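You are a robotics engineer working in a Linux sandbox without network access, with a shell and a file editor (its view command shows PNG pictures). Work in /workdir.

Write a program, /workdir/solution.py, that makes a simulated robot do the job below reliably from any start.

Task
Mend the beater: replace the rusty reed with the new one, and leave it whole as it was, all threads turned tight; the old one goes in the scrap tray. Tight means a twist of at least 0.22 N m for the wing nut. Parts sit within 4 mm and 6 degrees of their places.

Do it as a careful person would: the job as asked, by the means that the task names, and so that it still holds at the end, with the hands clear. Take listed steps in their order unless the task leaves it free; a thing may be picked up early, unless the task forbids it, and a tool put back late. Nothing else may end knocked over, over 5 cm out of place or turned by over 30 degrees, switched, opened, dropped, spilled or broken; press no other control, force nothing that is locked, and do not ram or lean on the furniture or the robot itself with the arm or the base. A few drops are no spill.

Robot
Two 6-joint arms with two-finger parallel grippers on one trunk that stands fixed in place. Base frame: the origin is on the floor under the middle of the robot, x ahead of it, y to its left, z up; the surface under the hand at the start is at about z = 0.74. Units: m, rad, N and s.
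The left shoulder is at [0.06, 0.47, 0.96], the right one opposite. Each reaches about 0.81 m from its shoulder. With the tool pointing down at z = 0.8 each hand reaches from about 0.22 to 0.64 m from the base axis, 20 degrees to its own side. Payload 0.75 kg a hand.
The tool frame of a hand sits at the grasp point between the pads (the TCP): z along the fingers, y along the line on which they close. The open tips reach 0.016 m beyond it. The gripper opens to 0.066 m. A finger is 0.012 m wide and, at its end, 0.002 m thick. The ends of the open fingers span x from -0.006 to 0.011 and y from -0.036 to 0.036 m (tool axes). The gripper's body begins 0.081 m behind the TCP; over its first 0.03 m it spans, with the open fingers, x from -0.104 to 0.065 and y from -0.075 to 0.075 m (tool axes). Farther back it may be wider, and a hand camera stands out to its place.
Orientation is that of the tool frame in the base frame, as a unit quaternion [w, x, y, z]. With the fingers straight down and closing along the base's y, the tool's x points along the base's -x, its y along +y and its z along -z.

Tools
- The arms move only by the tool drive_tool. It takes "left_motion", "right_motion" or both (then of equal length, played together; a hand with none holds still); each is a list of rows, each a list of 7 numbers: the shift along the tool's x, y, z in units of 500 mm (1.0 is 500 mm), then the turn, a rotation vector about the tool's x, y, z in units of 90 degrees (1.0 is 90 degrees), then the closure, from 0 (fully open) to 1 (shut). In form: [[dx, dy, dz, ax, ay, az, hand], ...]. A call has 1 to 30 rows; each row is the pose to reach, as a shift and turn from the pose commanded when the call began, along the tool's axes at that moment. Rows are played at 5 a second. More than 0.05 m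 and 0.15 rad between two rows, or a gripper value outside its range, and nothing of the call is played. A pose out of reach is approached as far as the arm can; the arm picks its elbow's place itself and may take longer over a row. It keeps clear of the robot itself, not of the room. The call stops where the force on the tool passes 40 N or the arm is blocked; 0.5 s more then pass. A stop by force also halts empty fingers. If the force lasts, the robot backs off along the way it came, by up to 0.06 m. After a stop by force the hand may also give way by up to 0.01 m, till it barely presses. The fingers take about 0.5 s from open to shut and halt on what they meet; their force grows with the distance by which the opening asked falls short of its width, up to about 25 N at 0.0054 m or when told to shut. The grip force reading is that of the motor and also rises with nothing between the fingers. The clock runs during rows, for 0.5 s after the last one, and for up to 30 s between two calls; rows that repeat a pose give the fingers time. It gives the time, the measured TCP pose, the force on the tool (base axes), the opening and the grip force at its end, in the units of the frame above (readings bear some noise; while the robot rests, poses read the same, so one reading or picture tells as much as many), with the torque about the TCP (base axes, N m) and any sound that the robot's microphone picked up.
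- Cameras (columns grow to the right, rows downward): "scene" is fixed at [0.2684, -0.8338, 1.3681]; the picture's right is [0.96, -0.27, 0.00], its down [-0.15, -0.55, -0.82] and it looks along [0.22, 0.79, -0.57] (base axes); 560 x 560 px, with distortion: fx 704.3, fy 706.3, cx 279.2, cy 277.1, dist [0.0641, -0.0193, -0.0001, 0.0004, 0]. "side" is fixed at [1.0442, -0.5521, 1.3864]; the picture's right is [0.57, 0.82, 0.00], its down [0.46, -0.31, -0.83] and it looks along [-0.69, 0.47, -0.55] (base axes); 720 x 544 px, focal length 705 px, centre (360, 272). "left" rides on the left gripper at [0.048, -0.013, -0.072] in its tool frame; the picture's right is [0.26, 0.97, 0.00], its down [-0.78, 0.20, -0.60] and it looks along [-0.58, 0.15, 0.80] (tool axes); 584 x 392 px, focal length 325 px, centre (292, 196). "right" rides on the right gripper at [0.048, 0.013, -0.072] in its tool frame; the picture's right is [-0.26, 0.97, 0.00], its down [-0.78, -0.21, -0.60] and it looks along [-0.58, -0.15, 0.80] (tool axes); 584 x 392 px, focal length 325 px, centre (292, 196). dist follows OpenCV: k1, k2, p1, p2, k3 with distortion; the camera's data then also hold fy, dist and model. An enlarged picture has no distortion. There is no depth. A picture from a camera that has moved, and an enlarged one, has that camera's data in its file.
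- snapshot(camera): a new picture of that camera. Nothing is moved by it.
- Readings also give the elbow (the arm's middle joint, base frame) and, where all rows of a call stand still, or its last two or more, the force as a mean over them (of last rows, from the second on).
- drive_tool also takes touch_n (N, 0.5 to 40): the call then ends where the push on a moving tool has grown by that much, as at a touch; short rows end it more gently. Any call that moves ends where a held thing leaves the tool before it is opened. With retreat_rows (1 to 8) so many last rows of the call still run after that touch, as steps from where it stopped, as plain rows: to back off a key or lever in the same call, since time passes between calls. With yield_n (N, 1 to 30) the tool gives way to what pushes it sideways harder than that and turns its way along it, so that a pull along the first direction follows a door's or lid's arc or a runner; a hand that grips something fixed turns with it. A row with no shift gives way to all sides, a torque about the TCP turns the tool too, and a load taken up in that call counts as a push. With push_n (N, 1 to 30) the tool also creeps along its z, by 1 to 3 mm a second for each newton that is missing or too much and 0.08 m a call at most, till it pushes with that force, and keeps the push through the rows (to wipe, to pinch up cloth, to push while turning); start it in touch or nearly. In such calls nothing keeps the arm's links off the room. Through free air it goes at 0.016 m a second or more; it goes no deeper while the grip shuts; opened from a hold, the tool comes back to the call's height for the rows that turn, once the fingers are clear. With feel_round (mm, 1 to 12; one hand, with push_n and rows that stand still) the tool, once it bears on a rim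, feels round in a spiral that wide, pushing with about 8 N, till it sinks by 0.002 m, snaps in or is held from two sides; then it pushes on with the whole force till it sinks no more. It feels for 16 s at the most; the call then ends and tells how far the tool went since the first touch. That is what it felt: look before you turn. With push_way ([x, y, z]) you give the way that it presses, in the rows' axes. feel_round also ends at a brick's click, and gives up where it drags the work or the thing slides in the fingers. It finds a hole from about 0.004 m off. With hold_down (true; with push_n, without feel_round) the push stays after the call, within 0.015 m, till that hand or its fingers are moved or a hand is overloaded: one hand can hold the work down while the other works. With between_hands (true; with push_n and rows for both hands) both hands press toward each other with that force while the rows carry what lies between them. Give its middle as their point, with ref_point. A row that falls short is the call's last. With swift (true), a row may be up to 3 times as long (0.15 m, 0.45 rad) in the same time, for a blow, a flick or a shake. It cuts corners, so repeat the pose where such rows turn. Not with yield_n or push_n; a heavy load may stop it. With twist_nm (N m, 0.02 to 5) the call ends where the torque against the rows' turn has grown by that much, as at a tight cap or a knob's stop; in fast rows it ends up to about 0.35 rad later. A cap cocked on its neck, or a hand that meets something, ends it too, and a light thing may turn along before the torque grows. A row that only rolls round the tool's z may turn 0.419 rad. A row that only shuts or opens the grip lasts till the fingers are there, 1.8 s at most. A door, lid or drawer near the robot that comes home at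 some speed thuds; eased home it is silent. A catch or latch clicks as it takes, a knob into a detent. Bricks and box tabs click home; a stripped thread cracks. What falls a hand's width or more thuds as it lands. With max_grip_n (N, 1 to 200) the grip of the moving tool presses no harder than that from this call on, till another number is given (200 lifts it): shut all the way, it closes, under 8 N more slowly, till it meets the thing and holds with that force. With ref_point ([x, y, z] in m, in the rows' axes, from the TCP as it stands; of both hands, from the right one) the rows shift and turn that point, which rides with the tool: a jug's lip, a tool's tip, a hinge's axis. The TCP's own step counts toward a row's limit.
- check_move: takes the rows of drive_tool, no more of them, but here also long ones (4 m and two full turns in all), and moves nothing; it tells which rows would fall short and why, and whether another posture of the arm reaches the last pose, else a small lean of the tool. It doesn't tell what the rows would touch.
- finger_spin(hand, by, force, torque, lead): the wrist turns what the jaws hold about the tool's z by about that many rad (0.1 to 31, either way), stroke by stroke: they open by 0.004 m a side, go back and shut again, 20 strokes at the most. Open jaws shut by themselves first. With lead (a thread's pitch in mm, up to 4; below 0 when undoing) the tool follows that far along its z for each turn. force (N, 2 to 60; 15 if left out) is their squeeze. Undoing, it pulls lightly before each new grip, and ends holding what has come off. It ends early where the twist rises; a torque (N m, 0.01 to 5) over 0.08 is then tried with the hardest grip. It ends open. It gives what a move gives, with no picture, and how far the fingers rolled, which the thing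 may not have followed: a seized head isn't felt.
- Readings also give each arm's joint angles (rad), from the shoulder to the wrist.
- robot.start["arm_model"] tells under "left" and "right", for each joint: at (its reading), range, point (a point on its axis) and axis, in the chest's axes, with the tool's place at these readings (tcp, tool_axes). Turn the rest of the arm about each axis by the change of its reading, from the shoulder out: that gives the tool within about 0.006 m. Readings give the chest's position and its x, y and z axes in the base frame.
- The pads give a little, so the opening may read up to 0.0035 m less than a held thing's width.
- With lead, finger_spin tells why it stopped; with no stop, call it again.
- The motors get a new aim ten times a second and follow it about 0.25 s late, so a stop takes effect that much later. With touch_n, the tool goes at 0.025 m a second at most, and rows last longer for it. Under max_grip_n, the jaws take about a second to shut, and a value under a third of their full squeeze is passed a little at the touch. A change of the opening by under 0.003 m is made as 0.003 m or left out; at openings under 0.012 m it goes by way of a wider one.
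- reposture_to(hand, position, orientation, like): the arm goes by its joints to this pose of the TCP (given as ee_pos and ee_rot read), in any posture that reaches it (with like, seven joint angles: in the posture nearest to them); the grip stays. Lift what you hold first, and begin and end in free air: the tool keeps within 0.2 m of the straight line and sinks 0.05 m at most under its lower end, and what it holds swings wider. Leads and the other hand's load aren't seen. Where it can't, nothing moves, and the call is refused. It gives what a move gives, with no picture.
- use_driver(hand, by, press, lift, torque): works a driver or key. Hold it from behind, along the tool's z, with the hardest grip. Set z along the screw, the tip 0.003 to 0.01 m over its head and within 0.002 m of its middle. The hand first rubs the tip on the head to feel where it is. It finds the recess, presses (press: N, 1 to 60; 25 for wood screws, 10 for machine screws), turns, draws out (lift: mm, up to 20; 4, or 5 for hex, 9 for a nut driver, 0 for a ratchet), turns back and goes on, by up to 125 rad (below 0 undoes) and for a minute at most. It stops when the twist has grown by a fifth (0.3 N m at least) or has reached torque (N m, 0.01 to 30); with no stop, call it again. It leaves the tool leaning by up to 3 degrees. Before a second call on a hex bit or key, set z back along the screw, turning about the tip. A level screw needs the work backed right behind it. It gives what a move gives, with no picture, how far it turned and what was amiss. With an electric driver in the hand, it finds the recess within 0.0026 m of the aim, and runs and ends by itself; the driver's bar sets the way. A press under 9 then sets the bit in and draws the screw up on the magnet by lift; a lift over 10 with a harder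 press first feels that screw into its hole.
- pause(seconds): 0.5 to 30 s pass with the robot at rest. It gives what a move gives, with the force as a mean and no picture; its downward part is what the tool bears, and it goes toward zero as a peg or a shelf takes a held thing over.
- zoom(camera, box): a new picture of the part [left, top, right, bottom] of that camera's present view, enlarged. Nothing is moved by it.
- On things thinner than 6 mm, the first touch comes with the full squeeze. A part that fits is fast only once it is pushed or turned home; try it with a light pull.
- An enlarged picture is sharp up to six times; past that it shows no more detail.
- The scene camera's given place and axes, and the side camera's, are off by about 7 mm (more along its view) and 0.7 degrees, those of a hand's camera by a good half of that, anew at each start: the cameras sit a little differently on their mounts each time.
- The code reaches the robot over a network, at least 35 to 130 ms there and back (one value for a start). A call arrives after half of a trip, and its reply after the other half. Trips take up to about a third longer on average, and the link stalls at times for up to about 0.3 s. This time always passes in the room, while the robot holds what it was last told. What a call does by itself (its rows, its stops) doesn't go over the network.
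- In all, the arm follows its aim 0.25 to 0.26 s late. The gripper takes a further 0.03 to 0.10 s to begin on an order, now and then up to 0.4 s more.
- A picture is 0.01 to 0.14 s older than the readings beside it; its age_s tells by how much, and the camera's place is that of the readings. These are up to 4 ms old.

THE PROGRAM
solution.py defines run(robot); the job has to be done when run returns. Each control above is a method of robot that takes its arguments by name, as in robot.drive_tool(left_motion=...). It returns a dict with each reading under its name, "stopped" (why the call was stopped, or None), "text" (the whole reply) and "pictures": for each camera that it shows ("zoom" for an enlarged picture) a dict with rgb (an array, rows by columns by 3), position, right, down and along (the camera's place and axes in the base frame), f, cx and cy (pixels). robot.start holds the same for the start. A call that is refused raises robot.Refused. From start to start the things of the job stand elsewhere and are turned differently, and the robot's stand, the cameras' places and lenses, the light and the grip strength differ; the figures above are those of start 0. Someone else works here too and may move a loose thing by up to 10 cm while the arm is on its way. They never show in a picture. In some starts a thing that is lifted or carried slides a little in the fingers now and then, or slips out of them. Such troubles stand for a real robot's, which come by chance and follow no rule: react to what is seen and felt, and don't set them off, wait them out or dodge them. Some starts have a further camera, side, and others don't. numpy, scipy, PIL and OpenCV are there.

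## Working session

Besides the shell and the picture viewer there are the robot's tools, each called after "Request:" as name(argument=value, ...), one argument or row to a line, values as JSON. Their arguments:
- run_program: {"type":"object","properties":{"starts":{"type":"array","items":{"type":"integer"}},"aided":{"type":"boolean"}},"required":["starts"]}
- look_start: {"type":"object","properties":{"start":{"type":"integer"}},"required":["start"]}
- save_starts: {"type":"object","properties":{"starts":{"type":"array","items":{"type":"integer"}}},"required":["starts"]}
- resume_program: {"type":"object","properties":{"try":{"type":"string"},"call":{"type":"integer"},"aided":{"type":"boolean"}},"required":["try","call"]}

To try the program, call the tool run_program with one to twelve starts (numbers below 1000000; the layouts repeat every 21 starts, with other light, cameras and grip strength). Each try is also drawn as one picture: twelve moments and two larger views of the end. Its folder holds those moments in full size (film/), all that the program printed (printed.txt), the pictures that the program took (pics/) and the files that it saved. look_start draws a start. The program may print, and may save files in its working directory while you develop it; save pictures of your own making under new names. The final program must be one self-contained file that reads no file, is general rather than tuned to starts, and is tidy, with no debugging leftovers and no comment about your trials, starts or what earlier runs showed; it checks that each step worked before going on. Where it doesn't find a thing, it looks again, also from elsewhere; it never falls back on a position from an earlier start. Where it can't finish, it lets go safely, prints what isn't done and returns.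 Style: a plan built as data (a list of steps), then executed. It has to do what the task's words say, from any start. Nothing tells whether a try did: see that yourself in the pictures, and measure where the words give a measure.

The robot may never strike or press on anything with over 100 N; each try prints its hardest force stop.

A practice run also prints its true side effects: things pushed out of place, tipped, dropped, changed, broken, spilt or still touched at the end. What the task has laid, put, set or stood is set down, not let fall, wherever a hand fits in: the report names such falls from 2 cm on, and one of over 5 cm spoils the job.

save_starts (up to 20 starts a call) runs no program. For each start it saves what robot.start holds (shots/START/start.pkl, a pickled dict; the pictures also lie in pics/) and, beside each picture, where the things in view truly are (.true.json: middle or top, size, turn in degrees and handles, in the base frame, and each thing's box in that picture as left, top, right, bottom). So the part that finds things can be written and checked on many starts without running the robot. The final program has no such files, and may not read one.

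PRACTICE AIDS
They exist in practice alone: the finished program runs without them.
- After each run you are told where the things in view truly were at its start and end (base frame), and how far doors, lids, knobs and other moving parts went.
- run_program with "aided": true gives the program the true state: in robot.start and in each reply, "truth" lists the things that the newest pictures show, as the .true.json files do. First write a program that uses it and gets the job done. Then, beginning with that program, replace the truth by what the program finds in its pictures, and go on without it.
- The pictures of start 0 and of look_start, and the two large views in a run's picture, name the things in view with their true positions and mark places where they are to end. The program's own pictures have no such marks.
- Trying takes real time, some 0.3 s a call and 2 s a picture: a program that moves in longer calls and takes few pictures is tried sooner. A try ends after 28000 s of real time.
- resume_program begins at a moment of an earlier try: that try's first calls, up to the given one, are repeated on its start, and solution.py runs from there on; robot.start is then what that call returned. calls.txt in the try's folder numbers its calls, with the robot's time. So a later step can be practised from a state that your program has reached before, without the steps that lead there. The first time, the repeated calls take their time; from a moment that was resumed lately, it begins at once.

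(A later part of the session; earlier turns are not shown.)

View /tmp/o.png

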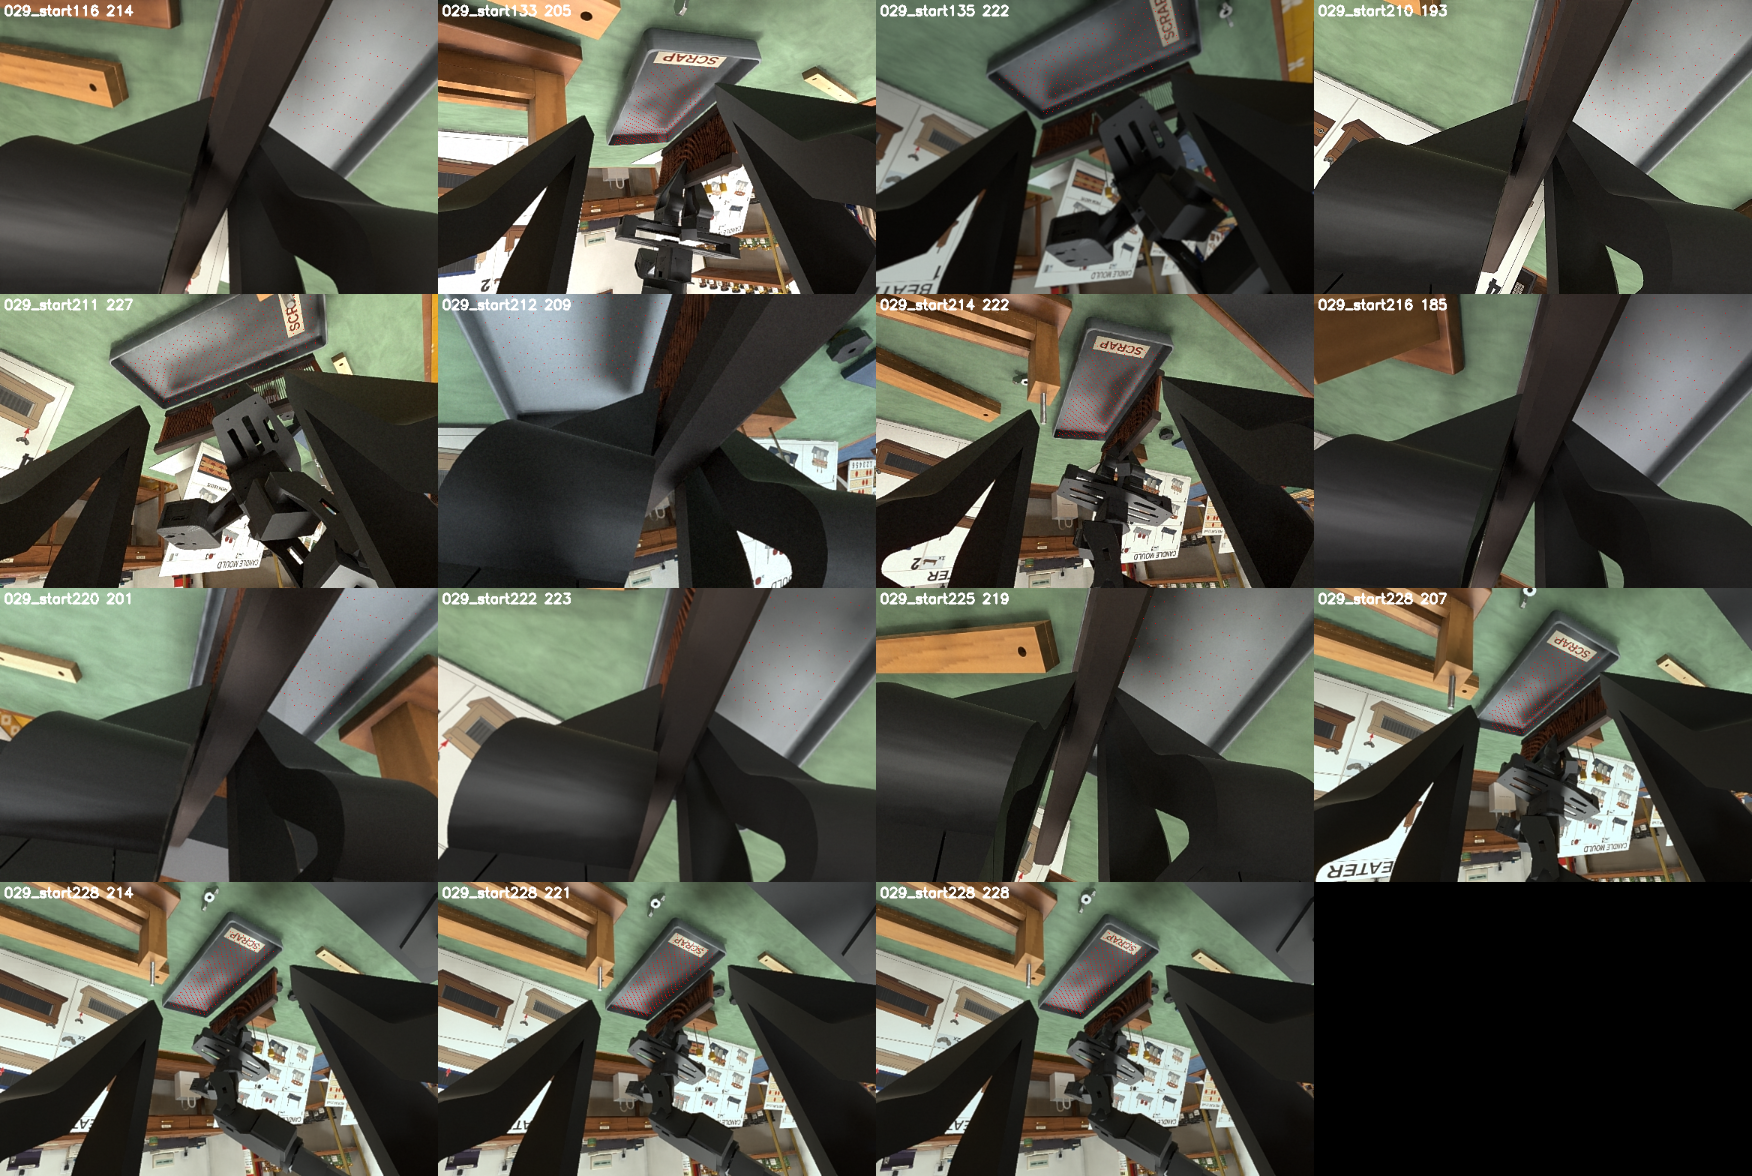

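```bash
cd /workdir; cat src/e_arm.py src/g_moves.py
```

```text
# ---------------------------------------------------------------- the arms

UPPER_ARM, FOREARM, HAND_LENGTH = np.array([0.0595, 0, 0.3]), 0.3, 0.2
JOINT_AXES = np.array([Z, Y, Y, Z, Y, Z])
JOINT_RANGE = np.array([(-1.7, 1.7), (-1.2, 1.17), (0.55, 2.7), (-1.9, 1.9), (0.3, 2.12), (-2.92, 2.92)])
WEIGHTS = {1: ((0.02, 0, 0.2), 8.0), 2: ((0, 0, 0.15), 7.0), 5: ((0.01, 0, 0.09), 6.0)}    # link: where, N
DROOP = np.array([0, 20, 9, 0, 0, 0]) * 1e-3            # rad by which the joints rest beyond their aim,
DRAG = np.array([1.6, 13, 6, 2.8, 2.5, 4]) * 1e-3       # by which they trail it,
JERK = np.array([1.2, 3, 3.5, 2, 2.5, 2.5]) * 1e-3      # and by which a small step of theirs comes out amiss
RUN_UP = np.array([7, 10, 12, 10, 10, 10]) * 1e-3       # rad that they must move to come to rest alike each time
SLACK = np.array([0.8, 1, 1.2, 2.5, 2, 1.5]) * 1e-3     # rad of the readings' error that change with posture
ROLL = np.eye(6)[5]
WRIST_REACH, FULL_OPENING = 0.59, 0.066
FINGER_TIP = np.array([3.6, 0, 15.4]) * MM
DOWN = turned(Y * np.pi)


def links(q):
    """The frames after each of the six joints, and the tool's, from the shoulder."""
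    frames, here = [], np.eye(4)
    for angle, axis, reach in zip(q, JOINT_AXES, (0 * Z, 0 * Z, UPPER_ARM, FOREARM * Z, 0 * Z, 0 * Z)):
        here = here @ pose(reach, turn(axis * angle))
        frames.append(here)
    return np.array(frames + [here @ pose(HAND_LENGTH * Z)])


def joint_rates(frames, point):
    """How a point of the tool shifts, and the tool turns, with each joint."""
    axes = np.einsum("jab,jb->ja", frames[:6, :3, :3], JOINT_AXES)
    return np.r_[np.cross(axes, point - frames[:6, :3, 3]).T, axes.T]


def joints_for(tool):
    """Joint angles for a tool pose seen from the shoulder, elbow up; the arm is straight where it is too far."""
    wrist = tool[:3, 3] - HAND_LENGTH * tool[:3, 2]
    out, upper = np.hypot(*wrist[:2]), norm(UPPER_ARM)
    bend = np.arccos(np.clip((wrist @ wrist - upper ** 2 - FOREARM ** 2) / (2 * upper * FOREARM), -1, 1))
    kink = np.arctan2(UPPER_ARM[0], UPPER_ARM[2])
    lean = np.arctan2(out, wrist[2]) - np.arctan2(FOREARM * np.sin(bend), upper + FOREARM * np.cos(bend))
    q = [np.arctan2(wrist[1], wrist[0]), lean - kink, bend + kink]
    rest = (turn(Z * q[0]) @ turn(Y * (q[1] + q[2]))).T @ tool[:3, :3]
    return np.r_[q, np.arctan2(rest[1, 2], rest[0, 2]), np.arccos(np.clip(rest[2, 2], -1, 1)),
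                 np.arctan2(rest[2, 1], -rest[2, 0])]


def ease_of(q):
    """How far (rad) the joints stay from their limits; below zero they are beyond them."""
    return min((q - JOINT_RANGE[:, 0]).min(), (JOINT_RANGE[:, 1] - q).min())


class Arm(Thing):
    """An arm, as the tool's true pose. Its value: the joint readings' offsets, their slack, and their sag by load."""

    def __init__(self, belief, side, link):
        self.link, self.sign = link, 1 if side == "left" else -1
        self.shoulder = np.array([0.06, 0.47 * self.sign, 0.96])
        foot = Thing(belief, "shoulder", value=pose(self.shoulder), doubt=doubts(1.2, 1.2, 0.15))
        doubt = np.r_[0.024, 0.02, 0.02, 0.06, 0.045, 0.055, SLACK, 0, 0.0012, 0.003, 0.008, 0.008, 0]
        super().__init__(belief, side, PALM, foot, np.zeros(18), doubt)
        usual, rates = links((0.8 * -self.sign, 0.45, 1.2, 0, 1.45, 0)), np.zeros((3, len(belief.cov)))
        rates[:, self.slot][:, :6] = joint_rates(usual, usual[-1, :3, 3])[:3]
        belief.measure(rates, np.zeros(3), np.full(3, 10 * MM))      # the offsets turn the tool more than they shift it
        self.fingers = [Thing(belief, "finger", finger(s), self) for s in (-1, 1)]
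        s = -self.sign
        mount = np.c_[(-0.256 * s, 0.9667, 0), (-0.7757, -0.2054 * s, -0.5967), (-0.5768, -0.1527 * s, 0.8025)]
        mount = pose((0.048, 0.0129 * s, -0.0723), Rotation.from_matrix(mount).as_matrix())
        self.camera = Thing(belief, side + " camera", (), self, mount, doubts(2.4, 2.4, 0.3, 0.3))
        self.camera.loosen(doubts(up=4.5), own_axes=True)
        self.joints = self.aim = self.cached = self.load = self.grasp = self.held_width = None
        self.offset, self.way, self.opening = DROOP.copy(), np.zeros(6), FULL_OPENING

    stepped = staticmethod(np.add)

    def read(self, reply):
        """Take in the readings."""
        q = np.array(reply[self.name + "_joint angles"])[[0, 1, 3, 4, 5, 6]]
        q *= (-1, 1, 1, -1, 1, -1) if self.name == "left" else 1
        frames = links(q)
        rates = joint_rates(frames, frames[-1, :3, 3])[:3]
        miss = reply[self.name + "_ee_pos"] - self.shoulder - frames[-1, :3, 3]
        q += rates.T @ np.linalg.solve(rates @ rates.T + 0.02 * np.eye(3), miss)
        if self.joints is not None:
            kept = np.exp(-norm((q - self.joints) * (1, 1, 1, 1, 1, 0.1)) / 0.4 - 0.01)
            scale = np.ones(len(self.belief.cov))
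            scale[self.slot][6:12] = kept
            self.belief.cov *= np.outer(scale, scale)
            self.value = self.value * scale[self.slot]
            self.loosen(np.r_[np.zeros(6), SLACK * np.sqrt(1 - kept ** 2), np.zeros(6)])
        self.joints, self.cached = q, None
        self.torques = sum(joint_rates(frames, at(frames[i], where))[2] * -weight * (np.arange(6) <= i)
                           for i, (where, weight) in WEIGHTS.items()) - (0, 6, 2.7, 0, 0, 0)
        self.width, self.twist = reply[self.name + "_width"], -frames[-1, :3, 2] @ reply[self.name + "_torque"]
        for s, thing in zip((-1, 1), self.fingers):
            thing.value = pose(Y * s * self.width / 2)

    @property
    def errors(self):
        return self.value[:6] + self.value[6:12] + self.value[12:] * self.torques

    @property
    def frames(self):
        if self.cached is None or self.cached[0] is not self.value:
            self.cached = self.value, links(self.joints + self.errors)
        return self.parent.pose @ self.cached[1]

    @property
    def pose(self):
        return self.frames[-1]

    def own_rates(self):
        rates = joint_rates(self.frames, np.zeros(3))
        return np.c_[rates, rates, rates * self.torques]

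    def solids(self, q=None):
        frames = self.frames if q is None else self.parent.pose @ links(q + self.errors)
        return [(PALM, frames[-1])] + [(shape, frames[i]) for i, shape in LINKS.items()]

    def finger_solids(self, tool, opening):
        return [(thing.shape, tool @ pose(Y * s * opening / 2)) for s, thing in zip((-1, 1), self.fingers)]

    def body(self, q):
        """The arm with its fingers and its load, as they would be at these readings."""
        solids = self.solids(q)
        move = solids[0][1] @ inv(self.pose)
        riders = [thing for thing in self.belief.things if thing is not self and thing.rides_on(self)]
        return solids + [(shape, move @ where) for thing in riders for shape, where in thing.solids()]

    def solve(self, target):
        """The joint readings at which the tool would truly be at this pose."""
        return joints_for(inv(self.parent.pose) @ target) - self.errors

    def ease(self, target):
        return ease_of(self.solve(target))

    def hoisted(self, target, height):
        """The pose so far above another, drawn in where the arm is too short."""
        target = raised(target, height)
        wrist = at(target, -HAND_LENGTH * Z) - self.shoulder
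        excess = max(np.hypot(*wrist[:2]) - np.sqrt(max(WRIST_REACH ** 2 - wrist[2] ** 2, 0.04)), 0)
        return pose(-excess * unit(wrist * (1, 1, 0))) @ target

    def backed(self, tool, distance):
        """A tool pose drawn back from what the fingers are round: up, unless the hand lies over."""
        upright = abs(tool[2, 1]) < np.sin(12 * DEG) and tilt_of(tool) > 138 * DEG
        back = raised(tool, distance) if upright else tool @ pose(-Z * distance)
        return self.hoisted(back, 0) if distance > 0.03 else back

    def commanded(self, aim=None):
        return pose(self.shoulder) @ links(self.aim if aim is None else aim)[-1]

    def synchronise(self):
        """Make the commanded pose a known one."""
        self.aim, self.offset = self.joints - DROOP, DROOP.copy()
        x, y, z, w = Rotation.from_matrix(self.commanded()[:3, :3]).as_quat()
        self.link.call("reposture_to", hand=self.name, position=self.commanded()[:3, 3].tolist(),
                       orientation=[float(v) for v in (w, x, y, z)])

    def drive(self, aims, openings=None, **options):
        """Play joint aims, a row each; gives why the robot stopped, if it did."""
        openings = np.broadcast_to(self.opening if openings is None else openings, len(aims))
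        for first in range(0, len(aims), 30):
            start, rows, spin = inv(self.commanded()), [], np.zeros(3)
            for aim, opening in zip(aims[first:first + 30], openings[first:]):
                step = start @ self.commanded(aim)
                short = turn_of(step)
                spin = min(short, short - 2 * np.pi * unit(short), key=lambda v: norm(v - spin))
                rows.append(np.r_[step[:3, 3] / 0.5, spin / (np.pi / 2), 1 - opening / FULL_OPENING].tolist())
                last, self.opening = aim, float(opening)
            stopped = self.link.call("drive_tool", **{self.name + "_motion": rows}, **options)["stopped"]
            self.aim = self.joints - self.offset if stopped else last
            if stopped:
                return stopped
        return None

    def follow(self, path, holds=1, free=True, **options):
        """Lead the joints through readings, aiming past each by what its friction keeps back."""
        aims, here, before = [], self.joints, self.aim
        for q in path:
            moves = np.abs(q - here) > 0.0012
            self.way, here = np.where(moves, np.sign(q - here), self.way), np.where(moves, q, here)
            aim = here - self.offset + DRAG * self.way
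            step = gap(self.commanded(before), self.commanded(aim))
            count = int(max(norm(step[:3]) / 0.047, norm(step[3:]) / 0.14)) + 1
            aims += [before + (aim - before) * (i + 1) / count for i in range(count)]
            before = aim
        stopped = self.drive(aims + [before] * holds, **options)
        if free and not stopped:
            self.offset = self.joints - self.aim + DRAG * self.way
        return stopped

    def line(self, *targets, speed=0.1, **options):
        """Take the tool straight through poses (m/s)."""
        path = []
        for start, target in zip((self.pose,) + targets, targets):
            step = gap(start, target)
            count = int(max(norm(step[:3]) / speed, norm(step[3:]) / min(6 * speed, 0.55)) * 5) + 1
            path += [self.solve(nudged(start, step * (i + 1) / count)) for i in range(count)]
        if any(np.abs(b - a).max() > 0.6 or ease_of(b) < -0.15 for a, b in zip([self.joints] + path, path)):
            raise Trouble(f"the {self.name} arm cannot go straight there")
        return self.follow(path, **options)

    def swing(self, route, speed=0.2):
        """Take the joints straight through these readings."""
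        path = []
        for start, end in zip([self.joints] + route, route):
            distance = norm(links(end)[-1, :3, 3] - links(start)[-1, :3, 3])
            count = int(max(distance / speed, np.abs(end - start).max() / 0.6) * 5) + 1
            path += list(np.linspace(start, end, count + 1)[1:])
        self.offset = (self.offset + DROOP) / 2
        return self.follow(path)

    def rolled(self, angle, pace=0.4):
        """Aims that turn the tool about its own axis, by so many rad a row at most."""
        return list(np.linspace(self.aim, self.aim + ROLL * angle, int(abs(angle) / pace) + 2)[1:])

    def grip(self, opening, rows=1, **options):
        return self.drive([self.aim] * rows, opening, **options)

    def misses(self, target, points):
        """By how much points of the tool and its turn miss a pose, and how that changes with each joint."""
        frames = self.frames
        now = at(frames[-1], points)
        rates = [joint_rates(frames, point) for point in now]
        return (np.r_[(at(target, points) - now).ravel(), gap(frames[-1], target)[3:]],
                np.concatenate([r[:3] for r in rates] + [rates[0][3:]]))

    def settle(self, target, points, across, up, lean, tries):
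        """Work the tool's points to within so many mm of their places, by as few joints as will do."""
        allowed = np.r_[np.tile((across, across, up), len(points)) * MM, [lean * DEG] * 3]
        for _ in range(tries):
            miss, rates = self.misses(target, points)
            miss, rates = miss / allowed, rates / allowed[:, None]
            if np.linalg.norm(miss.reshape(-1, 3), axis=1).max() < 1:
                break
            choices = []
            for used in itertools.product((0, 1), repeat=6):
                part = rates * used
                step = np.linalg.solve(part.T @ part + 100 * np.eye(6), part.T @ miss)
                jerk = JERK * np.where(np.sign(step) == self.way, 1, 1.6)
                if any(used) and np.all(np.abs(step[np.flatnonzero(used)]) > 0.0012):
                    choices.append((norm(part @ step - miss) ** 2 + 0.5 * np.sum((part * jerk) ** 2), step))
            stopped = choices and self.follow([self.joints + min(choices, key=lambda c: c[0])[1]])
            if stopped:
                return stopped
        return None

    def approach(self, target, points, across, up, tries=5):
        """Come down to a pose, the same way again and again, until the tool's points land within so many mm."""
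        q = self.solve(target)
        back = self.solve(raised(target, 0.009)) - q
        way = np.where(back > 0, -1, 1)
        back = -way * np.maximum(np.abs(back), RUN_UP)
        aim = q - self.offset + DRAG * way
        for attempt in range(tries):
            ramp = [aim + back * share for share in (0.8, 0.6, 0.45, 0.3, 0.15, 0, 0)]
            stopped = self.drive([aim + back - 2 * DRAG * way] * 2 + ramp)
            if stopped:
                return stopped
            self.way, self.offset = way, self.joints - aim + DRAG * way
            miss = (at(target, points) - at(self.pose, points)) / MM
            if np.hypot(*miss.T[:2]).max() < across * (1 + 0.1 * attempt) and np.abs(miss[:, 2]).max() < up:
                break
            aim = aim + (q - self.joints) * (0.7 if attempt else 1)
        return None


class Link:
    """The robot, with both arms kept up to date from each of its replies."""

    def __init__(self, robot, belief):
        self.robot, self.reply = robot, robot.start
        self.arms = [Arm(belief, side, self) for side in ("left", "right")]
        for arm in self.arms:
            arm.read(robot.start)

    def call(self, tool, **arguments):
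        reply = getattr(self.robot, tool)(**arguments)
        if "left_ee_pos" in reply:
            self.reply = reply
            for arm in self.arms:
                arm.read(reply)
        return reply


# ---------------------------------------------------------------- getting about

HOIST, HOISTS = 0.035, list(itertools.product(range(8), repeat=2))


def hand(place=(0, 0, 0), heading=0.0, lean=0.0):
    """A tool pose with the fingers down, then swung toward where the camera looks."""
    return flat(*place, heading) @ turned(-Y * lean) @ DOWN


class Mover(Bench):
    """Takes the arms about without touching anything, and finds places to look from."""

    def __init__(self, robot):
        super().__init__(robot)
        self.keep_out = []

    def other(self, arm):
        return self.right if arm is self.left else self.left

    def surroundings(self, *skipped):
        """All solids but those of these things and of what rides on them."""
        things = [thing for thing in self.belief.things if not any(thing.rides_on(skip) for skip in skipped)]
        return [solid for thing in things for solid in thing.solids()] + [(FURNITURE, self.table.pose)] + self.keep_out

    def route(self, arm, target, margin=0.028):
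        """Joint readings that lead to a pose with so much room to spare, the lowest such way; or None."""
        bases = [thing for thing in self.belief.things if thing.parent is self.table and thing.found] + [self.other(arm)]
        obstacles = [[solid for thing in self.belief.things if thing.rides_on(base) for solid in thing.solids()]
                     for base in bases] + [[(FURNITURE, self.table.pose)]] + [[solid] for solid in self.keep_out]
        obstacles, end = [Solids(solids) for solids in obstacles], arm.solve(target)

        def rooms(q):
            body = Solids(arm.body(q))
            return np.array([body.room(obstacle) for obstacle in obstacles])

        ends = [(links(q)[-1, :2, 3], rooms(q)) for q in (arm.joints, end)]
        if ends[1][1].min() < -0.002 or ease_of(end) < -0.05:
            return None

        @functools.cache
        def clear(a, b):
            count = int(max(norm(links(a)[-1, :3, 3] - links(b)[-1, :3, 3]) / 0.02, np.abs(np.subtract(b, a)).max() / 0.12))
            for q in np.linspace(a, b, count + 2)[1:]:
                need = np.minimum(*(room + 0.2 * norm(links(q)[-1, :2, 3] - place) for place, room in ends))
                if np.any(rooms(q) < np.minimum(need, margin) - 0.003):
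                    return False
            return True

        ups, downs = ([np.clip(arm.solve(arm.hoisted(place, HOIST * i)), *JOINT_RANGE.T) for i in range(1, 8)]
                      for place in (arm.pose, target))
        lows, aside = np.array([arm.pose[2, 3], target[2, 3]]), arm.solve(self.rest_pose(arm))
        head_on = np.clip(arm.solve(arm.hoisted(target @ pose(-0.1 * Z), 0)), *JOINT_RANGE.T)
        for detour in ([], [aside], [head_on], [np.r_[aside[:3], q[3:]] for q in (arm.joints, end)]):
            for up, down in sorted(HOISTS, key=lambda both: max(lows + HOIST * np.array(both)) + 0.001 * sum(both)):
                route = ups[:up] + detour + downs[:down][::-1] + [end]
                if all(clear(tuple(a), tuple(b)) for a, b in zip([arm.joints] + route, route)):
                    return route
        return None

    def travel(self, arm, target):
        route = self.route(arm, target)
        if route is None and self.rest(self.other(arm)):
            route = self.route(arm, target)
        route = route or self.route(arm, target, 0.012)
        if route is None:
            raise Trouble(f"the {arm.name} arm finds no free way")
        self.check(arm, arm.swing(route, 0.12 if arm.load else 0.22))

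    def check(self, arm, stopped):
        if stopped:
            raise Trouble(f"the {arm.name} arm was stopped: {stopped}")

    @staticmethod
    def rest_pose(arm):
        return hand((0.3, 0.38 * arm.sign, 1.1), -50 * DEG * arm.sign, 8 * DEG)

    def rest(self, arm):
        """Take an empty hand out of the way; gives whether it moved."""
        away = norm(gap(arm.pose, self.rest_pose(arm))[:3]) > 0.05 and not arm.load
        route = away and self.route(arm, self.rest_pose(arm))
        if route:
            self.check(arm, arm.swing(route, 0.25))
        return bool(route)

    def clear_hands(self):
        for arm in sorted(self.arms, key=lambda arm: -abs(arm.pose[1, 3])):
            self.rest(arm)

    def vantages(self, arm, points, heading, slope, distance, leeway):
        """Tool poses from which the arm's camera sees the points, the best first.

        It looks, as nearly as may be, along that heading, by that slope off the vertical and from that far;
        the heading may be missed by so many degrees."""
        lens, mount, found = self.lenses[arm.camera], arm.camera.value, []
        screens, middle = self.other(arm).solids(), (points.min(axis=0) + points.max(axis=0)) / 2
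        swerves = [s for s in (0, 15, -15, 30, -30, 50, -50, 75, -75, 110, -110, 180) if abs(s) <= leeway]
        changes = itertools.product(swerves, (0, -12, 12, -25, 25), (1, 1.2, 0.85, 1.45, 1.8), (0.4, 0.2, 0))
        for swerve, tip, scale, above in changes:
            way = mount[:3, :3] @ unit(Z - above * Y)
            axes = hand((0, 0, 0), heading + swerve * DEG, slope + tip * DEG - np.arccos(way[2]))[:3, :3]
            eye = middle - axes @ way * distance * scale
            tool = pose(eye - axes @ mount[:3, 3], axes)
            if arm.ease(tool) > 0.03:
                shown = lens.inside(lens.pixels(points, tool @ mount), 15)
                shown &= ~blocked(eye, points, screens + arm.finger_solids(tool, arm.width), 0.002)
                found.append((abs(swerve) / 60 + abs(tip) / 25 + 2.5 * abs(np.log(scale)) - 4 * shown.mean(), tool))
        return [tool for _, tool in sorted(found, key=lambda option: option[0])]

    def go_to_look(self, arm, points, heading, slope, distance, reserved=(), leeway=180):
        """Take a free arm's camera to the best such place that it can get to; gives whether there was one."""
        around, barred = Solids(self.surroundings(arm) + list(reserved)), []
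        for tool in [] if arm.load else self.vantages(arm, points, heading, slope, distance, leeway):
            fresh = all(norm(tool[:3, 3] - place) > 0.04 for place in barred)
            if fresh and len(barred) < 10 and Solids(arm.body(arm.solve(tool))).room(around) > 0.025:
                route = self.route(arm, tool)
                if route:
                    self.check(arm, arm.swing(route))
                    return True
                barred.append(tool[:3, 3])
        return False

    def nearest_arm(self, thing):
        return min(self.arms, key=lambda arm: norm(arm.shoulder - thing.pose[:3, 3]) + bool(arm.load))

    def verify(self, thing):
        """Have a hand's camera look at a thing from two sides; gives whether it showed, or None without a look."""
        arm = self.nearest_arm(thing)
        points, small, shown = corners(self.group(thing)), thing.shape is NUT, []
        for heading in (-90 * arm.sign, 0):
            if self.go_to_look(arm, points, heading * DEG, 30 * DEG, 0.2 if small else 0.32):
                view = self.view(arm.camera, points if small else None)
                shown.append(self.see_again(view, thing, MOVED))
                self.mat.add(view)
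        self.rest(arm)
        return any(shown) if shown else None

    def examine(self, part):
        """Look at a part that may have fallen from side after side; gives whether one view bore out another."""
        arm, parent, points, blanks = self.nearest_arm(part), part.parent, corners([part]), 0
        self.rest(self.other(arm))
        self.mark_found(part, False)
        for heading in np.array([-25, -85, 25, -130, -55, 0]) * DEG * arm.sign:
            if blanks < 2 and self.go_to_look(arm, points, heading, 42 * DEG, 0.3, leeway=30):
                view, value = self.view(arm.camera, points if part.shape is NUT else None), part.value
                self.see_again(view, self.frame if parent is self.table else parent, NUDGED)
                if part.found and self.see(view, [part], need=0.82):
                    if part is not self.cap or self.tell_faces(view):
                        return True
                    continue
                before, fits = self.belief.state(), []
                self.mark_found(part, True)
                for lie in self.lies(part, parent, value):
                    part.place(*lie)
                    fits.append(sight(view, [part]))
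                    self.belief.restore(before)
                best = max(fits, key=lambda fit: fit.score)
                self.belief.restore(best.state if best.is_good(0.72) else before)
                self.mark_found(part, best.is_good(0.72))
                blanks = 0 if part.found else blanks + 1
        self.mark_found(part, False)
        return False

    def views_round(self, place, reach, distance):
        """Views of the table round a place: the scene camera's, then each hand's from several sides."""
        region = place + min(0.7 * reach, 0.15) * np.array([X, -X, Y, -Y])
        self.clear_hands()
        yield self.view(self.scene, region + Z * 0.05 if reach < 0.2 else None)
        for side, arm in itertools.product((0, -70, 70), sorted(self.arms, key=lambda arm: norm(arm.shoulder - place))):
            self.rest(self.other(arm))
            if self.go_to_look(arm, region, (side - 30 * arm.sign) * DEG, 30 * DEG, distance):
                yield self.view(arm.camera)

    def find(self, thing, near, reach=0.15, verify=None):
        """Search for a thing round a pose, view by view, till what is found stands up to a closer look."""
        self.mark_found(thing, False)
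        for view in self.views_round(near[:3, 3], reach, 0.3 if thing.shape is NUT else 0.36):
            before = self.belief.state()
            if self.search(view, thing, near, reach):
                if (verify or self.verify)(thing) is not False:
                    return
                self.belief.restore(before)
                self.mark_found(thing, False)
        raise Trouble(f"the {thing.name} is not to be found")
```

```bash
cd /workdir; cat src/h_plans.py; cat build.py; cat dev/go.py; cat dev/harness.py
```

```text
# ---------------------------------------------------------------- choosing grasps and places

# The tool's pose on a thing, what speaks against it, and the hand's opening when it holds and when it comes or goes.
Grasp = collections.namedtuple("Grasp", "tool cost width opening")
# A kind of thing's proper grasps and those for an awkward lie, how far it is lifted out and its room on the mat.
Handling = collections.namedtuple("Handling", "grasps makeshifts lift space")


def pinches(top, depth, width, opening, offsets=(0,), headings=(90, -90), lie=np.eye(4)):
    """Grasps across a thing as it lies; the fingers reach so many mm below its top, if the hand's body lets them."""
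    found = []
    for offset, lean, heading in itertools.product(offsets, range(-24, 37, 6), headings):
        tool = hand((0, offset * MM, 0), heading * DEG, lean * DEG) @ pose(-FINGER_TIP)
        clearance = min(at(tool, part.corners)[:, 2].min() for part in PALM) / MM
        reach = min(depth - 5 * abs(np.sin(lean * DEG)), clearance - 9)
        cost = 0.3 * (lean / 45) ** 2 + 0.3 * (offset / 30) ** 2 + 0.1 * (lean < 0) + 0.015 * (depth - reach)
        cost += 0.2 * abs(np.cos(heading * DEG))
        found.append(Grasp(inv(lie) @ raised(tool, (top - reach) * MM), cost, width * MM, opening * MM))
    return found


def is_from_top(grasp):
    return grasp.tool[2, 2] < -0.6


REED_DEPTH, REED_WIDTH, WING_SPAN, NUT_OPENING, CRAMPED = 36, 0.012, 0.04, 0.053, 2.0
FOR_FRAME = Handling(pinches(135, 21, 34, 58), [], 0.012, [])
ANY_LIE = [grasp._replace(cost=grasp.cost + 0.05 * left)
           for roll, top, width in ((0, 24, 34), (90, 34, 24), (180, 24, 34), (270, 34, 24)) for left in (3.5, 12)
           for grasp in pinches(top, top - left, width, width + 22, (-17, 17, -30, 30) + (0,) * (not roll), lie=tumbled(roll))]
FOR_CAP = Handling(pinches(24, 20.5, 34, 56), ANY_LIE, 0.05,
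                   [box(25, 154, (3, 60)), box(52, 30, (3, 80)), box(78, 30, (80, 200))])
FOR_REED = Handling(pinches(90, REED_DEPTH, 12, 40, (0, -13, 13, -26, 26)), [], 0.04, [box(30, 122, (3, 95))])
FOR_NUT = Handling([Grasp(hand(Z * 0.0185, heading), 0, WING_SPAN, NUT_OPENING) for heading in (0, np.pi)],
                   pinches(21, 18, 14.6, 30, headings=(90, -90, 65, -65, 115, -115)), 0.03, [box(20, 46, (3, 40))])
TRAY_FLOOR, TRAY_SIDE, REED_HEIGHT, LAST_LEAN = 0.004, 0.0595, 0.09, 76 * DEG


class Planner(Mover):
    """Works out which arm holds what, how, and where things are put."""

    def handling(self, thing):
        return (FOR_FRAME if thing is self.frame else FOR_CAP if thing is self.cap
                else FOR_NUT if thing.shape is NUT else FOR_REED)

    def seat(self, thing):
        """Where a part is put on the frame; a nut, at the start of its thread."""
        if thing.shape is NUT:
            return pose((0, STUD_SPAN if thing is self.nuts["left"] else -STUD_SPAN, THREAD_TOP))
        return CAP_SEAT if thing is self.cap else REED_SEAT

    def neighbours(self, *things):
        """What stands on the table besides these things."""
        return Solids([solid for solid in self.surroundings(*self.arms, *things) if solid[0] is not FURNITURE])

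    def choose(self, thing, stations, gone=(), near=(), grasps=None):
        """The cost, arm and grasp that best serve to hold a thing at all these poses; None if there is none.

        What is gone will be out of the way by then; the fingers may come close to what is near.
        A cost of CRAMPED or more means that there is next to no room or reach to spare."""
        held, options = thing.parent in self.arms and not grasps, []
        for arm in [thing.parent] if held else self.arms:
            own = [arm.grasp._replace(tool=inv(thing.value), cost=0)] if held else None
            for grasp in own or grasps or self.handling(thing).grasps:
                eases = (arm.ease(place @ grasp.tool) for place in stations)
                eases = list(itertools.takewhile(lambda ease: ease > -0.02, eases))
                if len(eases) == len(stations):
                    options.append((grasp.cost + max(0.35 - min(eases), 0) + CRAMPED * (min(eases) < 0.06), arm, grasp))
        if not options:
            return None
        wide = Solids(self.surroundings(*self.arms, thing, *gone))
        close = self.neighbours(thing, *gone, *near)
        found = []
        for cost, arm, grasp in sorted(options, key=lambda option: option[0])[:400 if grasps else 30]:
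            rooms = (min(Solids(arm.solids(arm.solve(place @ grasp.tool))).room(wide),
                         Solids(arm.finger_solids(place @ grasp.tool, grasp.opening)).room(close) + 0.005)
                     for place in stations)
            rooms = list(itertools.takewhile(lambda room: room > 0.002 * (not held), rooms))
            roomy = len(rooms) == len(stations) and min(rooms) >= 0.007
            if len(rooms) == len(stations) and (roomy or not found):
                if held or not grasp.width or is_from_top(grasp) or self.meeting(thing, arm, grasp):
                    found.append((cost + CRAMPED * (not roomy), arm, grasp))
                    if roomy:
                        break
        return min(found, key=lambda option: option[0], default=None)

    def ways_out(self, thing, place):
        """A thing's poses from its place out into the free; a reed leaves the frame over the posts, to the front."""
        if self.handling(thing) is FOR_REED and norm(gap(self.frame.pose @ REED_SEAT, place)[:3]) < 0.02:
            return [place, raised(place, 0.091), pose(-0.045 * self.frame.pose[:3, 0]) @ raised(place, 0.105)]
        return [place, raised(place, self.handling(thing).lift)]

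    def spot(self, thing, gone=()):
        """The cost, arm and grasp for laying a thing aside, and the free place on the mat for it; or None."""
        here, space, reserved = thing.pose, self.handling(thing).space, []
        if thing.shape is NUT and self.cap.parent is self.old_reed.parent is self.frame:
            for_cap = self.spot(self.cap, [nut for nut in self.nuts.values() if nut.parent is not self.table])
            reserved = [(FOR_CAP.space, for_cap[3])] if for_cap else []
        yaws = np.arange(0, 360, 45) * DEG if thing.shape is NUT else yaw_of(here) + np.arange(-60, 61, 15) * DEG
        if thing is self.cap and thing.parent is not self.frame:
            yaws = np.r_[-45:46:15, 135:226:15] * DEG
        places = [flat(x, here[1, 3] + y, self.table.pose[2, 3], yaw) for x in np.arange(0.215, 0.62, 0.015)
                  for y in np.arange(-0.3, 0.31, 0.02) for yaw in yaws]
        margins = self.mat.margins(thing.shape, places)
        around = Solids(self.surroundings(*self.arms, thing, *gone) + reserved)
        brink = 0.34 if thing is self.cap else 0.26       # nothing is carried near the table's edge without need
        edgy = 4 * np.maximum(0.035 - margins, 0) + 4 * np.maximum(brink - np.array(places)[:, 0, 3], 0)
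        weights = (1, 1, 0, 0, 0, 0.1 * (thing is self.cap))
        ranked = sorted(np.flatnonzero(margins > 0.012), key=lambda i: norm(gap(here, places[i]) * weights) + edgy[i])
        free = ((places[i], edgy[i]) for i in ranked if Solids([(space, places[i])]).room(around) > 0.002)
        start = [] if thing.parent in self.arms else self.ways_out(thing, here)
        found = []
        for place, drawback in itertools.islice(free, 60 if start else 2000):
            stations = [raised(place, -0.006), raised(place, 0.03)]
            choice = self.choose(thing, start + stations, gone)
            if choice and not start:                  # it has to be picked up again in the proper way
                again = self.choose(thing, stations, gone, grasps=self.handling(thing).grasps)
                choice = again and (max(choice[0], again[0]),) + choice[1:]
            found += [(choice[0] + drawback,) + choice[1:] + (place,)] if choice else []
            if sum(option[0] < CRAMPED for option in found) >= (8 if start else 40) or (choice and choice[0] < 0.1):
                break
        return min(found, key=lambda option: option[0], default=None)

    def meeting(self, part, giver, hold):
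        """Where a hand with this hold on a part can pass it to the other, low down, and that one's grasp; or None."""
        taker, around = self.other(giver), Solids(self.surroundings(*self.arms, part))
        held = Solids([(PALM, hold.tool)] + giver.finger_solids(hold.tool, hold.opening))
        rooms = ((held.room(Solids([(PALM, g.tool)] + taker.finger_solids(g.tool, g.opening))), g)
                 for g in self.handling(part).makeshifts if is_from_top(g))
        grasps = [grasp._replace(cost=grasp.cost - 20 * min(room, 0.02)) for room, grasp in rooms if room > 0.008]
        for height in np.arange(0.94, 1.2, 0.06):
            options = []
            for x, *angles in itertools.product((0.33, 0.42), range(-150, 0, 30), range(0, 76, 15), range(0, 360, 30)):
                heading, lean, roll = np.array(angles) * DEG
                give = hand((x, 0, height), heading * giver.sign, lean) @ turned(Z * roll)
                if giver.ease(give) > 0.15 and giver.ease(give @ pose(-0.06 * Z)) > 0.05:
                    for grasp in grasps:
                        take = give @ inv(hold.tool) @ grasp.tool
                        if taker.ease(take) > 0.15 and taker.ease(taker.backed(take, 0.08)) > 0.08:
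                            options.append((grasp.cost - min(taker.ease(take), giver.ease(give), 0.4), give, take, grasp))
            for _, give, take, grasp in sorted(options, key=lambda option: option[0])[:30]:
                giving = giver.solids(giver.solve(give)) + [(part.shape, give @ inv(hold.tool))]
                taking = [solid for by in (0, 0.024, 0.08) for solid in taker.solids(taker.solve(taker.backed(take, by)))]
                if Solids(giving).room(Solids(taking)) > 0.008 and Solids(giving + taking).room(around) > 0.03:
                    return give, grasp
        return None

    def raking(self, part):
        """The cost, arm and pose for fingertips that draw a part away from the beater, and that shift; or None."""
        points, away = corners([part]), unit(np.cross(part.pose[:3, 1], Z))
        middle = np.r_[points.mean(axis=0)[:2], points[:, 2].max()]
        distance = away @ (middle - self.frame.pose[:3, 3])
        away, way = away * np.sign(distance), 0.1 - abs(distance)
        heading, behind, grasps = np.arctan2(-away[1], -away[0]), np.ptp(points @ away) / 2 + 0.012, []
        for (back, down), lean, flip in itertools.product(((behind, 0.003), (0.005, 0)), (10, 20, 30, 40), (0, np.pi)):
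            tool = hand(middle - back * away - down * Z, heading, lean * DEG) @ turned(Z * flip) @ pose(-FINGER_TIP)
            grasps.append(Grasp(inv(part.pose) @ tool, lean / 200 + 0.5 * (not down), 0, FULL_OPENING))
        shift = (way + 0.005) * away
        choice = way > 0.01 and self.choose(part, [part.pose, pose(shift) @ part.pose], grasps=grasps)
        return choice + (shift,) if choice else None

    def tipping(self, place, side, lean):
        """The shifts of the open hand by which a reed that leans in the tray is let down on the lower finger's tip."""
        def edge(angle):
            return REED_HEIGHT * (side * np.sin(angle) * self.tray.pose[:3, 0] + np.cos(angle) * Z)
        reed = self.old_reed
        depth = REED_HEIGHT - at(inv(reed.value), FINGER_TIP)[2] if reed.parent in self.arms else REED_DEPTH * MM
        out = max(depth - 0.015, 0) * place[:3, 2]
        first = lean + np.arcsin((FULL_OPENING - REED_WIDTH) / 2 / REED_HEIGHT)
        return [pose(out + edge(angle) - edge(first)) @ place for angle in np.linspace(first, LAST_LEAN, 4)]

    def scrap_place(self, gone=()):
        """The cost, arm and grasp for the rusty reed, its way to the tray's wall and how it is let down; or None."""
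        reed, found = self.old_reed, []
        start = [] if reed.parent in self.arms else self.ways_out(reed, reed.pose)
        for side, lean, flip in itertools.product((1, -1), np.array((20, 8)) * DEG, (0, np.pi)):
            foot = (-side * (TRAY_SIDE - 0.012), 0, TRAY_FLOOR + 0.004 * np.sin(lean))
            place = self.tray.pose @ pose(foot, turn(Y * side * lean) @ turn(Z * flip))
            inner = pose(side * 0.018 * self.tray.pose[:3, 0]) @ place
            way = [raised(inner, 0.04), raised(inner, 0.009), raised(place, 0.007), place]
            path = self.tipping(place, side, lean)
            choice = self.choose(reed, start + [way[0], place, path[-1]], gone, [self.tray])
            found += [(choice[0] + 0.1 * (lean < 0.2),) + choice[1:] + (way, path)] if choice else []
        return min(found, key=lambda option: option[0], default=None)

    def seat_for(self, part, gone=()):
        """The cost, arm and grasp for putting a part on the frame, and its seat, any way round; or None."""
        start = [] if part.parent in self.arms else self.ways_out(part, part.pose)
        seats = [self.seat(part) @ turned(Z * yaw * DEG) for yaw in range(0, 360, 30 if part.shape is NUT else 180)]
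        choices = [(self.choose(part, start + self.ways_out(part, self.frame.pose @ seat), gone), seat) for seat in seats]
        return min((choice + (seat,) for choice, seat in choices if choice), key=lambda option: option[0], default=None)

    def slide_choice(self, place, least=0.008):
        """The cost, arm and grasp for sliding the beater to a place, and a pose to pass on the way; or None."""
        here, around = self.frame.pose, self.neighbours(self.frame)
        choice, step = self.choose(self.frame, [here, raised(here, 0.02), place]), gap(here, place)

        def room(where):
            return Solids([(FRAME, where)]).room(around)

        ample = min(0.02, room(here), room(place))
        best, most = None, min(least, 0.7 * ample)
        for aside, share, turning in itertools.product((0, 10, -10, 22, -22, 35, -35, 50, -50), (0.5, 0.25, 0.75), (0, 1, -1)):
            if choice and most < ample - 0.002:
                via = nudged(here, np.r_[step[:3] * share + Y * aside * MM, step[3:] * np.clip(share + 0.5 * turning, 0, 1)])
                rooms = (room(nudged(end, gap(end, via) * k)) for k in (1, 0.5, 0.25, 0.75) for end in (here, place))
                rooms = list(itertools.takewhile(lambda found: found > most + 0.001, rooms))
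                if len(rooms) == 8:
                    best, most = via, min(rooms)
        return None if best is None else choice + (best,)

    def effort(self):
        """What speaks against doing the job with the beater where it is."""
        nuts, total = list(self.nuts.values()), 0.0
        for plan in (lambda: self.seat_for(self.new_reed, nuts + [self.cap, self.old_reed]),
                     lambda: self.scrap_place(nuts + [self.cap]), lambda: self.spot(self.cap, nuts),
                     lambda: self.spot(nuts[0]), lambda: self.spot(nuts[1])):
            choice = plan()
            if choice is None:
                return np.inf
            total += choice[0]
        return total

    def work_place(self):
        """Where on the mat the arms can best work on the beater; None if that is where it stands."""
        here, kept = self.frame.pose, self.frame.value
        places = [flat(x, here[1, 3] + y, here[2, 3], yaw * DEG) for x in np.arange(0.35, 0.5, 0.01)
                  for y in np.arange(-0.12, 0.121, 0.015) for yaw in (0, 10, -10, 20, -20)]

        def drawback(place):
            points = at(place, (STUD_SPAN * Y, -STUD_SPAN * Y, 0 * Y))[:, :2]
            far = np.array([np.linalg.norm(points - arm.shoulder[:2], axis=1) for arm in self.arms])
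            return (5 * np.maximum(far[:, :2].min(axis=0) - 0.53, 0).sum() + 3 * np.maximum(far[:, 2] - 0.58, 0).sum()
                    + norm(gap(here, place) * (0.5, 0.5, 0, 0, 0, 0.3)))

        around = self.neighbours(self.frame)
        margins = self.mat.margins(FRAME[1:], places)         # at a pinch, the foot's rim may stand over the edge
        ranked = sorted((drawback(place) + 8 * max(0.035 - margin, 0), i)
                        for i, (place, margin) in enumerate(zip(places, margins)) if margin > 0.003)
        free = (places[i] for _, i in ranked if Solids([(FRAME, places[i])]).room(around) > 0.015)
        found = [(self.effort(), None)]
        for place in itertools.islice(free, 60):
            if sum(effort < CRAMPED for effort, _ in found) > 3 or found[0][0] < 0.3:
                break
            choice = self.slide_choice(place)
            self.frame.value = inv(self.table.pose) @ place
            effort = self.effort() + choice[0] + 0.2 if choice else np.inf
            self.frame.value = kept
            found += [(effort, place)] * bool(effort < np.inf)
        effort, place = min(found, key=lambda option: option[0])
        if effort == np.inf:
            raise Trouble("there is no place where the arms reach all parts of the beater")
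        return place
import sys,glob,base64,re,os
src=''.join(open(f).read() for f in sorted(glob.glob('/workdir/src/*.py')))
if len(sys.argv)>1:
    src+=open('/workdir/dev/harness.py').read()+open('/workdir/dev/draw.py').read()
    if len(sys.argv)>2:
        src+='STATE=%r\n'%base64.b64encode(open(sys.argv[2],'rb').read()).decode()
        src+='N0=%s\n'%re.findall(r'_(\d+)\.pkl',sys.argv[2])[0]
    else: src+='STATE=None\nN0=0\n'
    src+='LAST=%s\n'%os.environ.get('LAST','99')
    src+=open('/workdir/dev/'+sys.argv[1]).read()
open('/workdir/solution.py','w').write(src); compile(src,'s','exec'); print(len(src.splitlines()),'lines')
def note(*a): open('trace.txt','a').write(' '.join(map(str,a))+'\n')
def _wrap(cls,name,after):
    f=getattr(cls,name)
    def g(s,*a,**k):
        r=f(s,*a,**k); note(s.link.robot.n,name,after(s,r,*a,**k)); return r
    setattr(cls,name,g)
_wrap(Job,'align',lambda s,r,arm,goal,keys,*a:s.misfit(arm.load,goal,keys).ravel()/MM)
_wrap(Job,'stroke',lambda s,r,arm,nut,*a,**k:f'z{nut.value[2,3]/MM:.2f} j{arm.joints[5]:.2f} T{arm.twist:.2f} w{arm.width} {"STOP" if r else ""}')
_wrap(Job,'shut_on',lambda s,r,arm,thing:f'{arm.name} {thing.name} w{arm.width}')
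_wrap(Job,'see_load',lambda s,r,arm,view:f'{r} w{arm.width} {mm(arm.load.value)}')
_wrap(Job,'share_in_tray',lambda s,r,view,c:f'{view.camera.name} {c} {r:.3f}')
_rec=Job.recover
def _recover(s):
    open(f'stateR_{s.link.robot.n}.pkl','wb').write(dumps(s)); _rec(s)
Job.recover=_recover
_init=Trouble.__init__
def _tinit(s,*a):
    _init(s,*a); note(_R[0].n,'TROUBLE',a,'>'.join(f.name for f in traceback.extract_stack()[-6:-1]))
Trouble.__init__=_tinit
_R=[None]
def run(robot):
    R=_R[0]=Rec(robot,N0); first=0
    if STATE:
        job=restored(R); first=job.step
    else: job=Job(R)
    try:
        if STATE and getattr(job,'busy',False): job.recover()
        for i,step in enumerate(PLAN):
            words=step.words
            if i<first or i>=LAST: continue
            job.step=i; job.busy=False; open(f'state{i}_{R.n}.pkl','wb').write(dumps(job)); job.busy=True
            note(f'[{i}] {words} call {R.n} t {job.link.reply["clock"]:.0f}')
            if not carry_out(R,job,step):
                print('FAILED',i)
                if step.vital: break
        else: print('DONE')
        job.step=i+1; job.busy=False; open(f'stateE_{R.n}.pkl','wb').write(dumps(job)); note('end',R.n,job.link.reply['clock'])
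    except Exception: print(brief()); note(traceback.format_exc()); open(f'stateX_{R.n}.pkl','wb').write(dumps(job))
    finally: R.save()


# ---- development only
import pickle, io, time, base64, zlib, traceback, os
np.set_printoptions(precision=2, suppress=True, linewidth=200)
class _P(pickle.Pickler):
    def persistent_id(s, o):
        if isinstance(o, type) and globals().get(o.__name__) is o and o.__module__ == Part.__module__: return o.__name__
        if isinstance(o, Rec): return '@robot'
        if isinstance(o, list):
            for n in ('FRAME','CAP','NUT','BLOCK','TRAY','PALM','FURNITURE','NEIGHBOURS'):
                if o is globals()[n]: return n
        if isinstance(o, np.ndarray) and o.ndim == 3 and o.size > 100000: return '@image'
def dumps(o):
    f = io.BytesIO(); _P(f).dump(o); return zlib.compress(f.getvalue())
def loads(b, robot=None):
    class U(pickle.Unpickler):
        def persistent_load(s, i): return robot if i == '@robot' else None if i == '@image' else globals()[i]
    return U(io.BytesIO(zlib.decompress(b))).load()
class Rec:
    def __init__(s, robot, n=0): s.robot, s.start, s.Refused, s.log, s.n, s.truth = robot, robot.start, robot.Refused, [], n, robot.start.get('truth', [])
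    def __getattr__(s, name):
        def f(**k):
            t0 = time.time(); r = getattr(s.robot, name)(**k); s.n += 1; r['real'] = time.time() - t0
            s.truth = r.get('truth', s.truth)
            s.log.append((s.n, name, k, {a: b for a, b in r.items() if a != 'pictures'}))
            if s.n % 20 == 0: s.save()
            if r.get('stopped') or r.get('heard'): open('trace.txt', 'a').write(f"{s.n} STOP {name} {(r['stopped'] or '')[:90]} {r.get('heard') or ''}\n")
            return r
        return f
    def save(s): pickle.dump(s.log, open('log.pkl', 'wb'))
    def true(s, name): return [(np.array(t['centre']) * 1e3, t['yaw'], t['tilt']) for t in s.truth if t['name'] == name]
def mm(p): return np.r_[p[:3, 3] * 1e3, np.degrees(turn_of(p))]
def err(a, b): return gap(a, b) * [1e3, 1e3, 1e3, 57.3, 57.3, 57.3]
_see, _view, _k = Bench.see, Bench.view, [0]
def _dev_view(s, camera, points=None):
    v = _view(s, camera, points); v.n = s.link.robot.n
    cv2.imwrite(f'v{v.n:04d}.png', v.rgb[:, :, ::-1].astype(np.uint8)); pickle.dump((camera.name, v.focal, v.centre), open(f'v{v.n:04d}.pkl', 'wb')); return v
_sight = sight
_last = [None]
def sight(view, things):
    _last[0] = _sight(view, things); return _last[0]
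def _dev_see(s, view, things, *a, **k):
    _k[0] += 1; tag = f'see{getattr(view, "n", 0):04d}_{_k[0]:03d}'; t0 = time.process_time()
    open(tag + '.pkl', 'wb').write(dumps((s, view.camera, things)))
    rel = inv(view.camera.pose) @ things[0].pose; before = things[0].pose; sp = things[0].spread_from(view.camera)
    _last[0] = None; ok = _see(s, view, things, *a, **k); g = _last[0]
    if g is None: open('sees.txt', 'a').write(f'{tag} {view.camera.name[:5]} {things[0].name} too few\n'); return ok
    st = s.belief.state(); s.belief.restore(g.state)
    d = err(view.camera.pose @ rel, things[0].pose)
    cv2.imwrite(tag + '.jpg', draw(view, g.marks)[:, :, ::-1], [1, 92]); s.belief.restore(st)
    open('sees.txt', 'a').write(f'{tag} {view.camera.name[:5]} {"+".join(t.name for t in things)} ok={ok} n={g.count} share={g.share:.2f} surprise={g.surprise:.1f} moved={d} prior={sp * [1e3, 1e3, 1e3, 57.3, 57.3, 57.3]} {time.process_time() - t0:.1f}s\n')
    return ok
Bench.see, Bench.view = _dev_see, _dev_view
def restored(R):
    b = loads(base64.b64decode(STATE), R); b.link.reply = R.start
    for a in b.arms: a.read(R.start)
    return b
def show(b,arm,tag,target=None,names=('wing nut','loom beater')):
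    r=b.link.reply; R=b.link.robot
    print(tag,R.n,'t',r['clock'],'' if target is None else err(target,arm.pose),'w',arm.width,'F',r[arm.name+'_force'],'Tz',r[arm.name+'_torque'][2],*[f'{p.astype(int).tolist()}{y:.0f}/{t}' for n in names for p,y,t in R.true(n)])
def brief():
    import sys
    t, e, tb = sys.exc_info(); return ' > '.join(f'{f.name}:{f.lineno}' for f in traceback.extract_tb(tb)[1:]) + f' {t.__name__}: {e}'
def tr(R,*names):
    return ' '.join(f'{n.split()[-1]}{p.round().astype(int).tolist()}{y:.0f}/{t}' for n in names for p,y,t in R.true(n))
```

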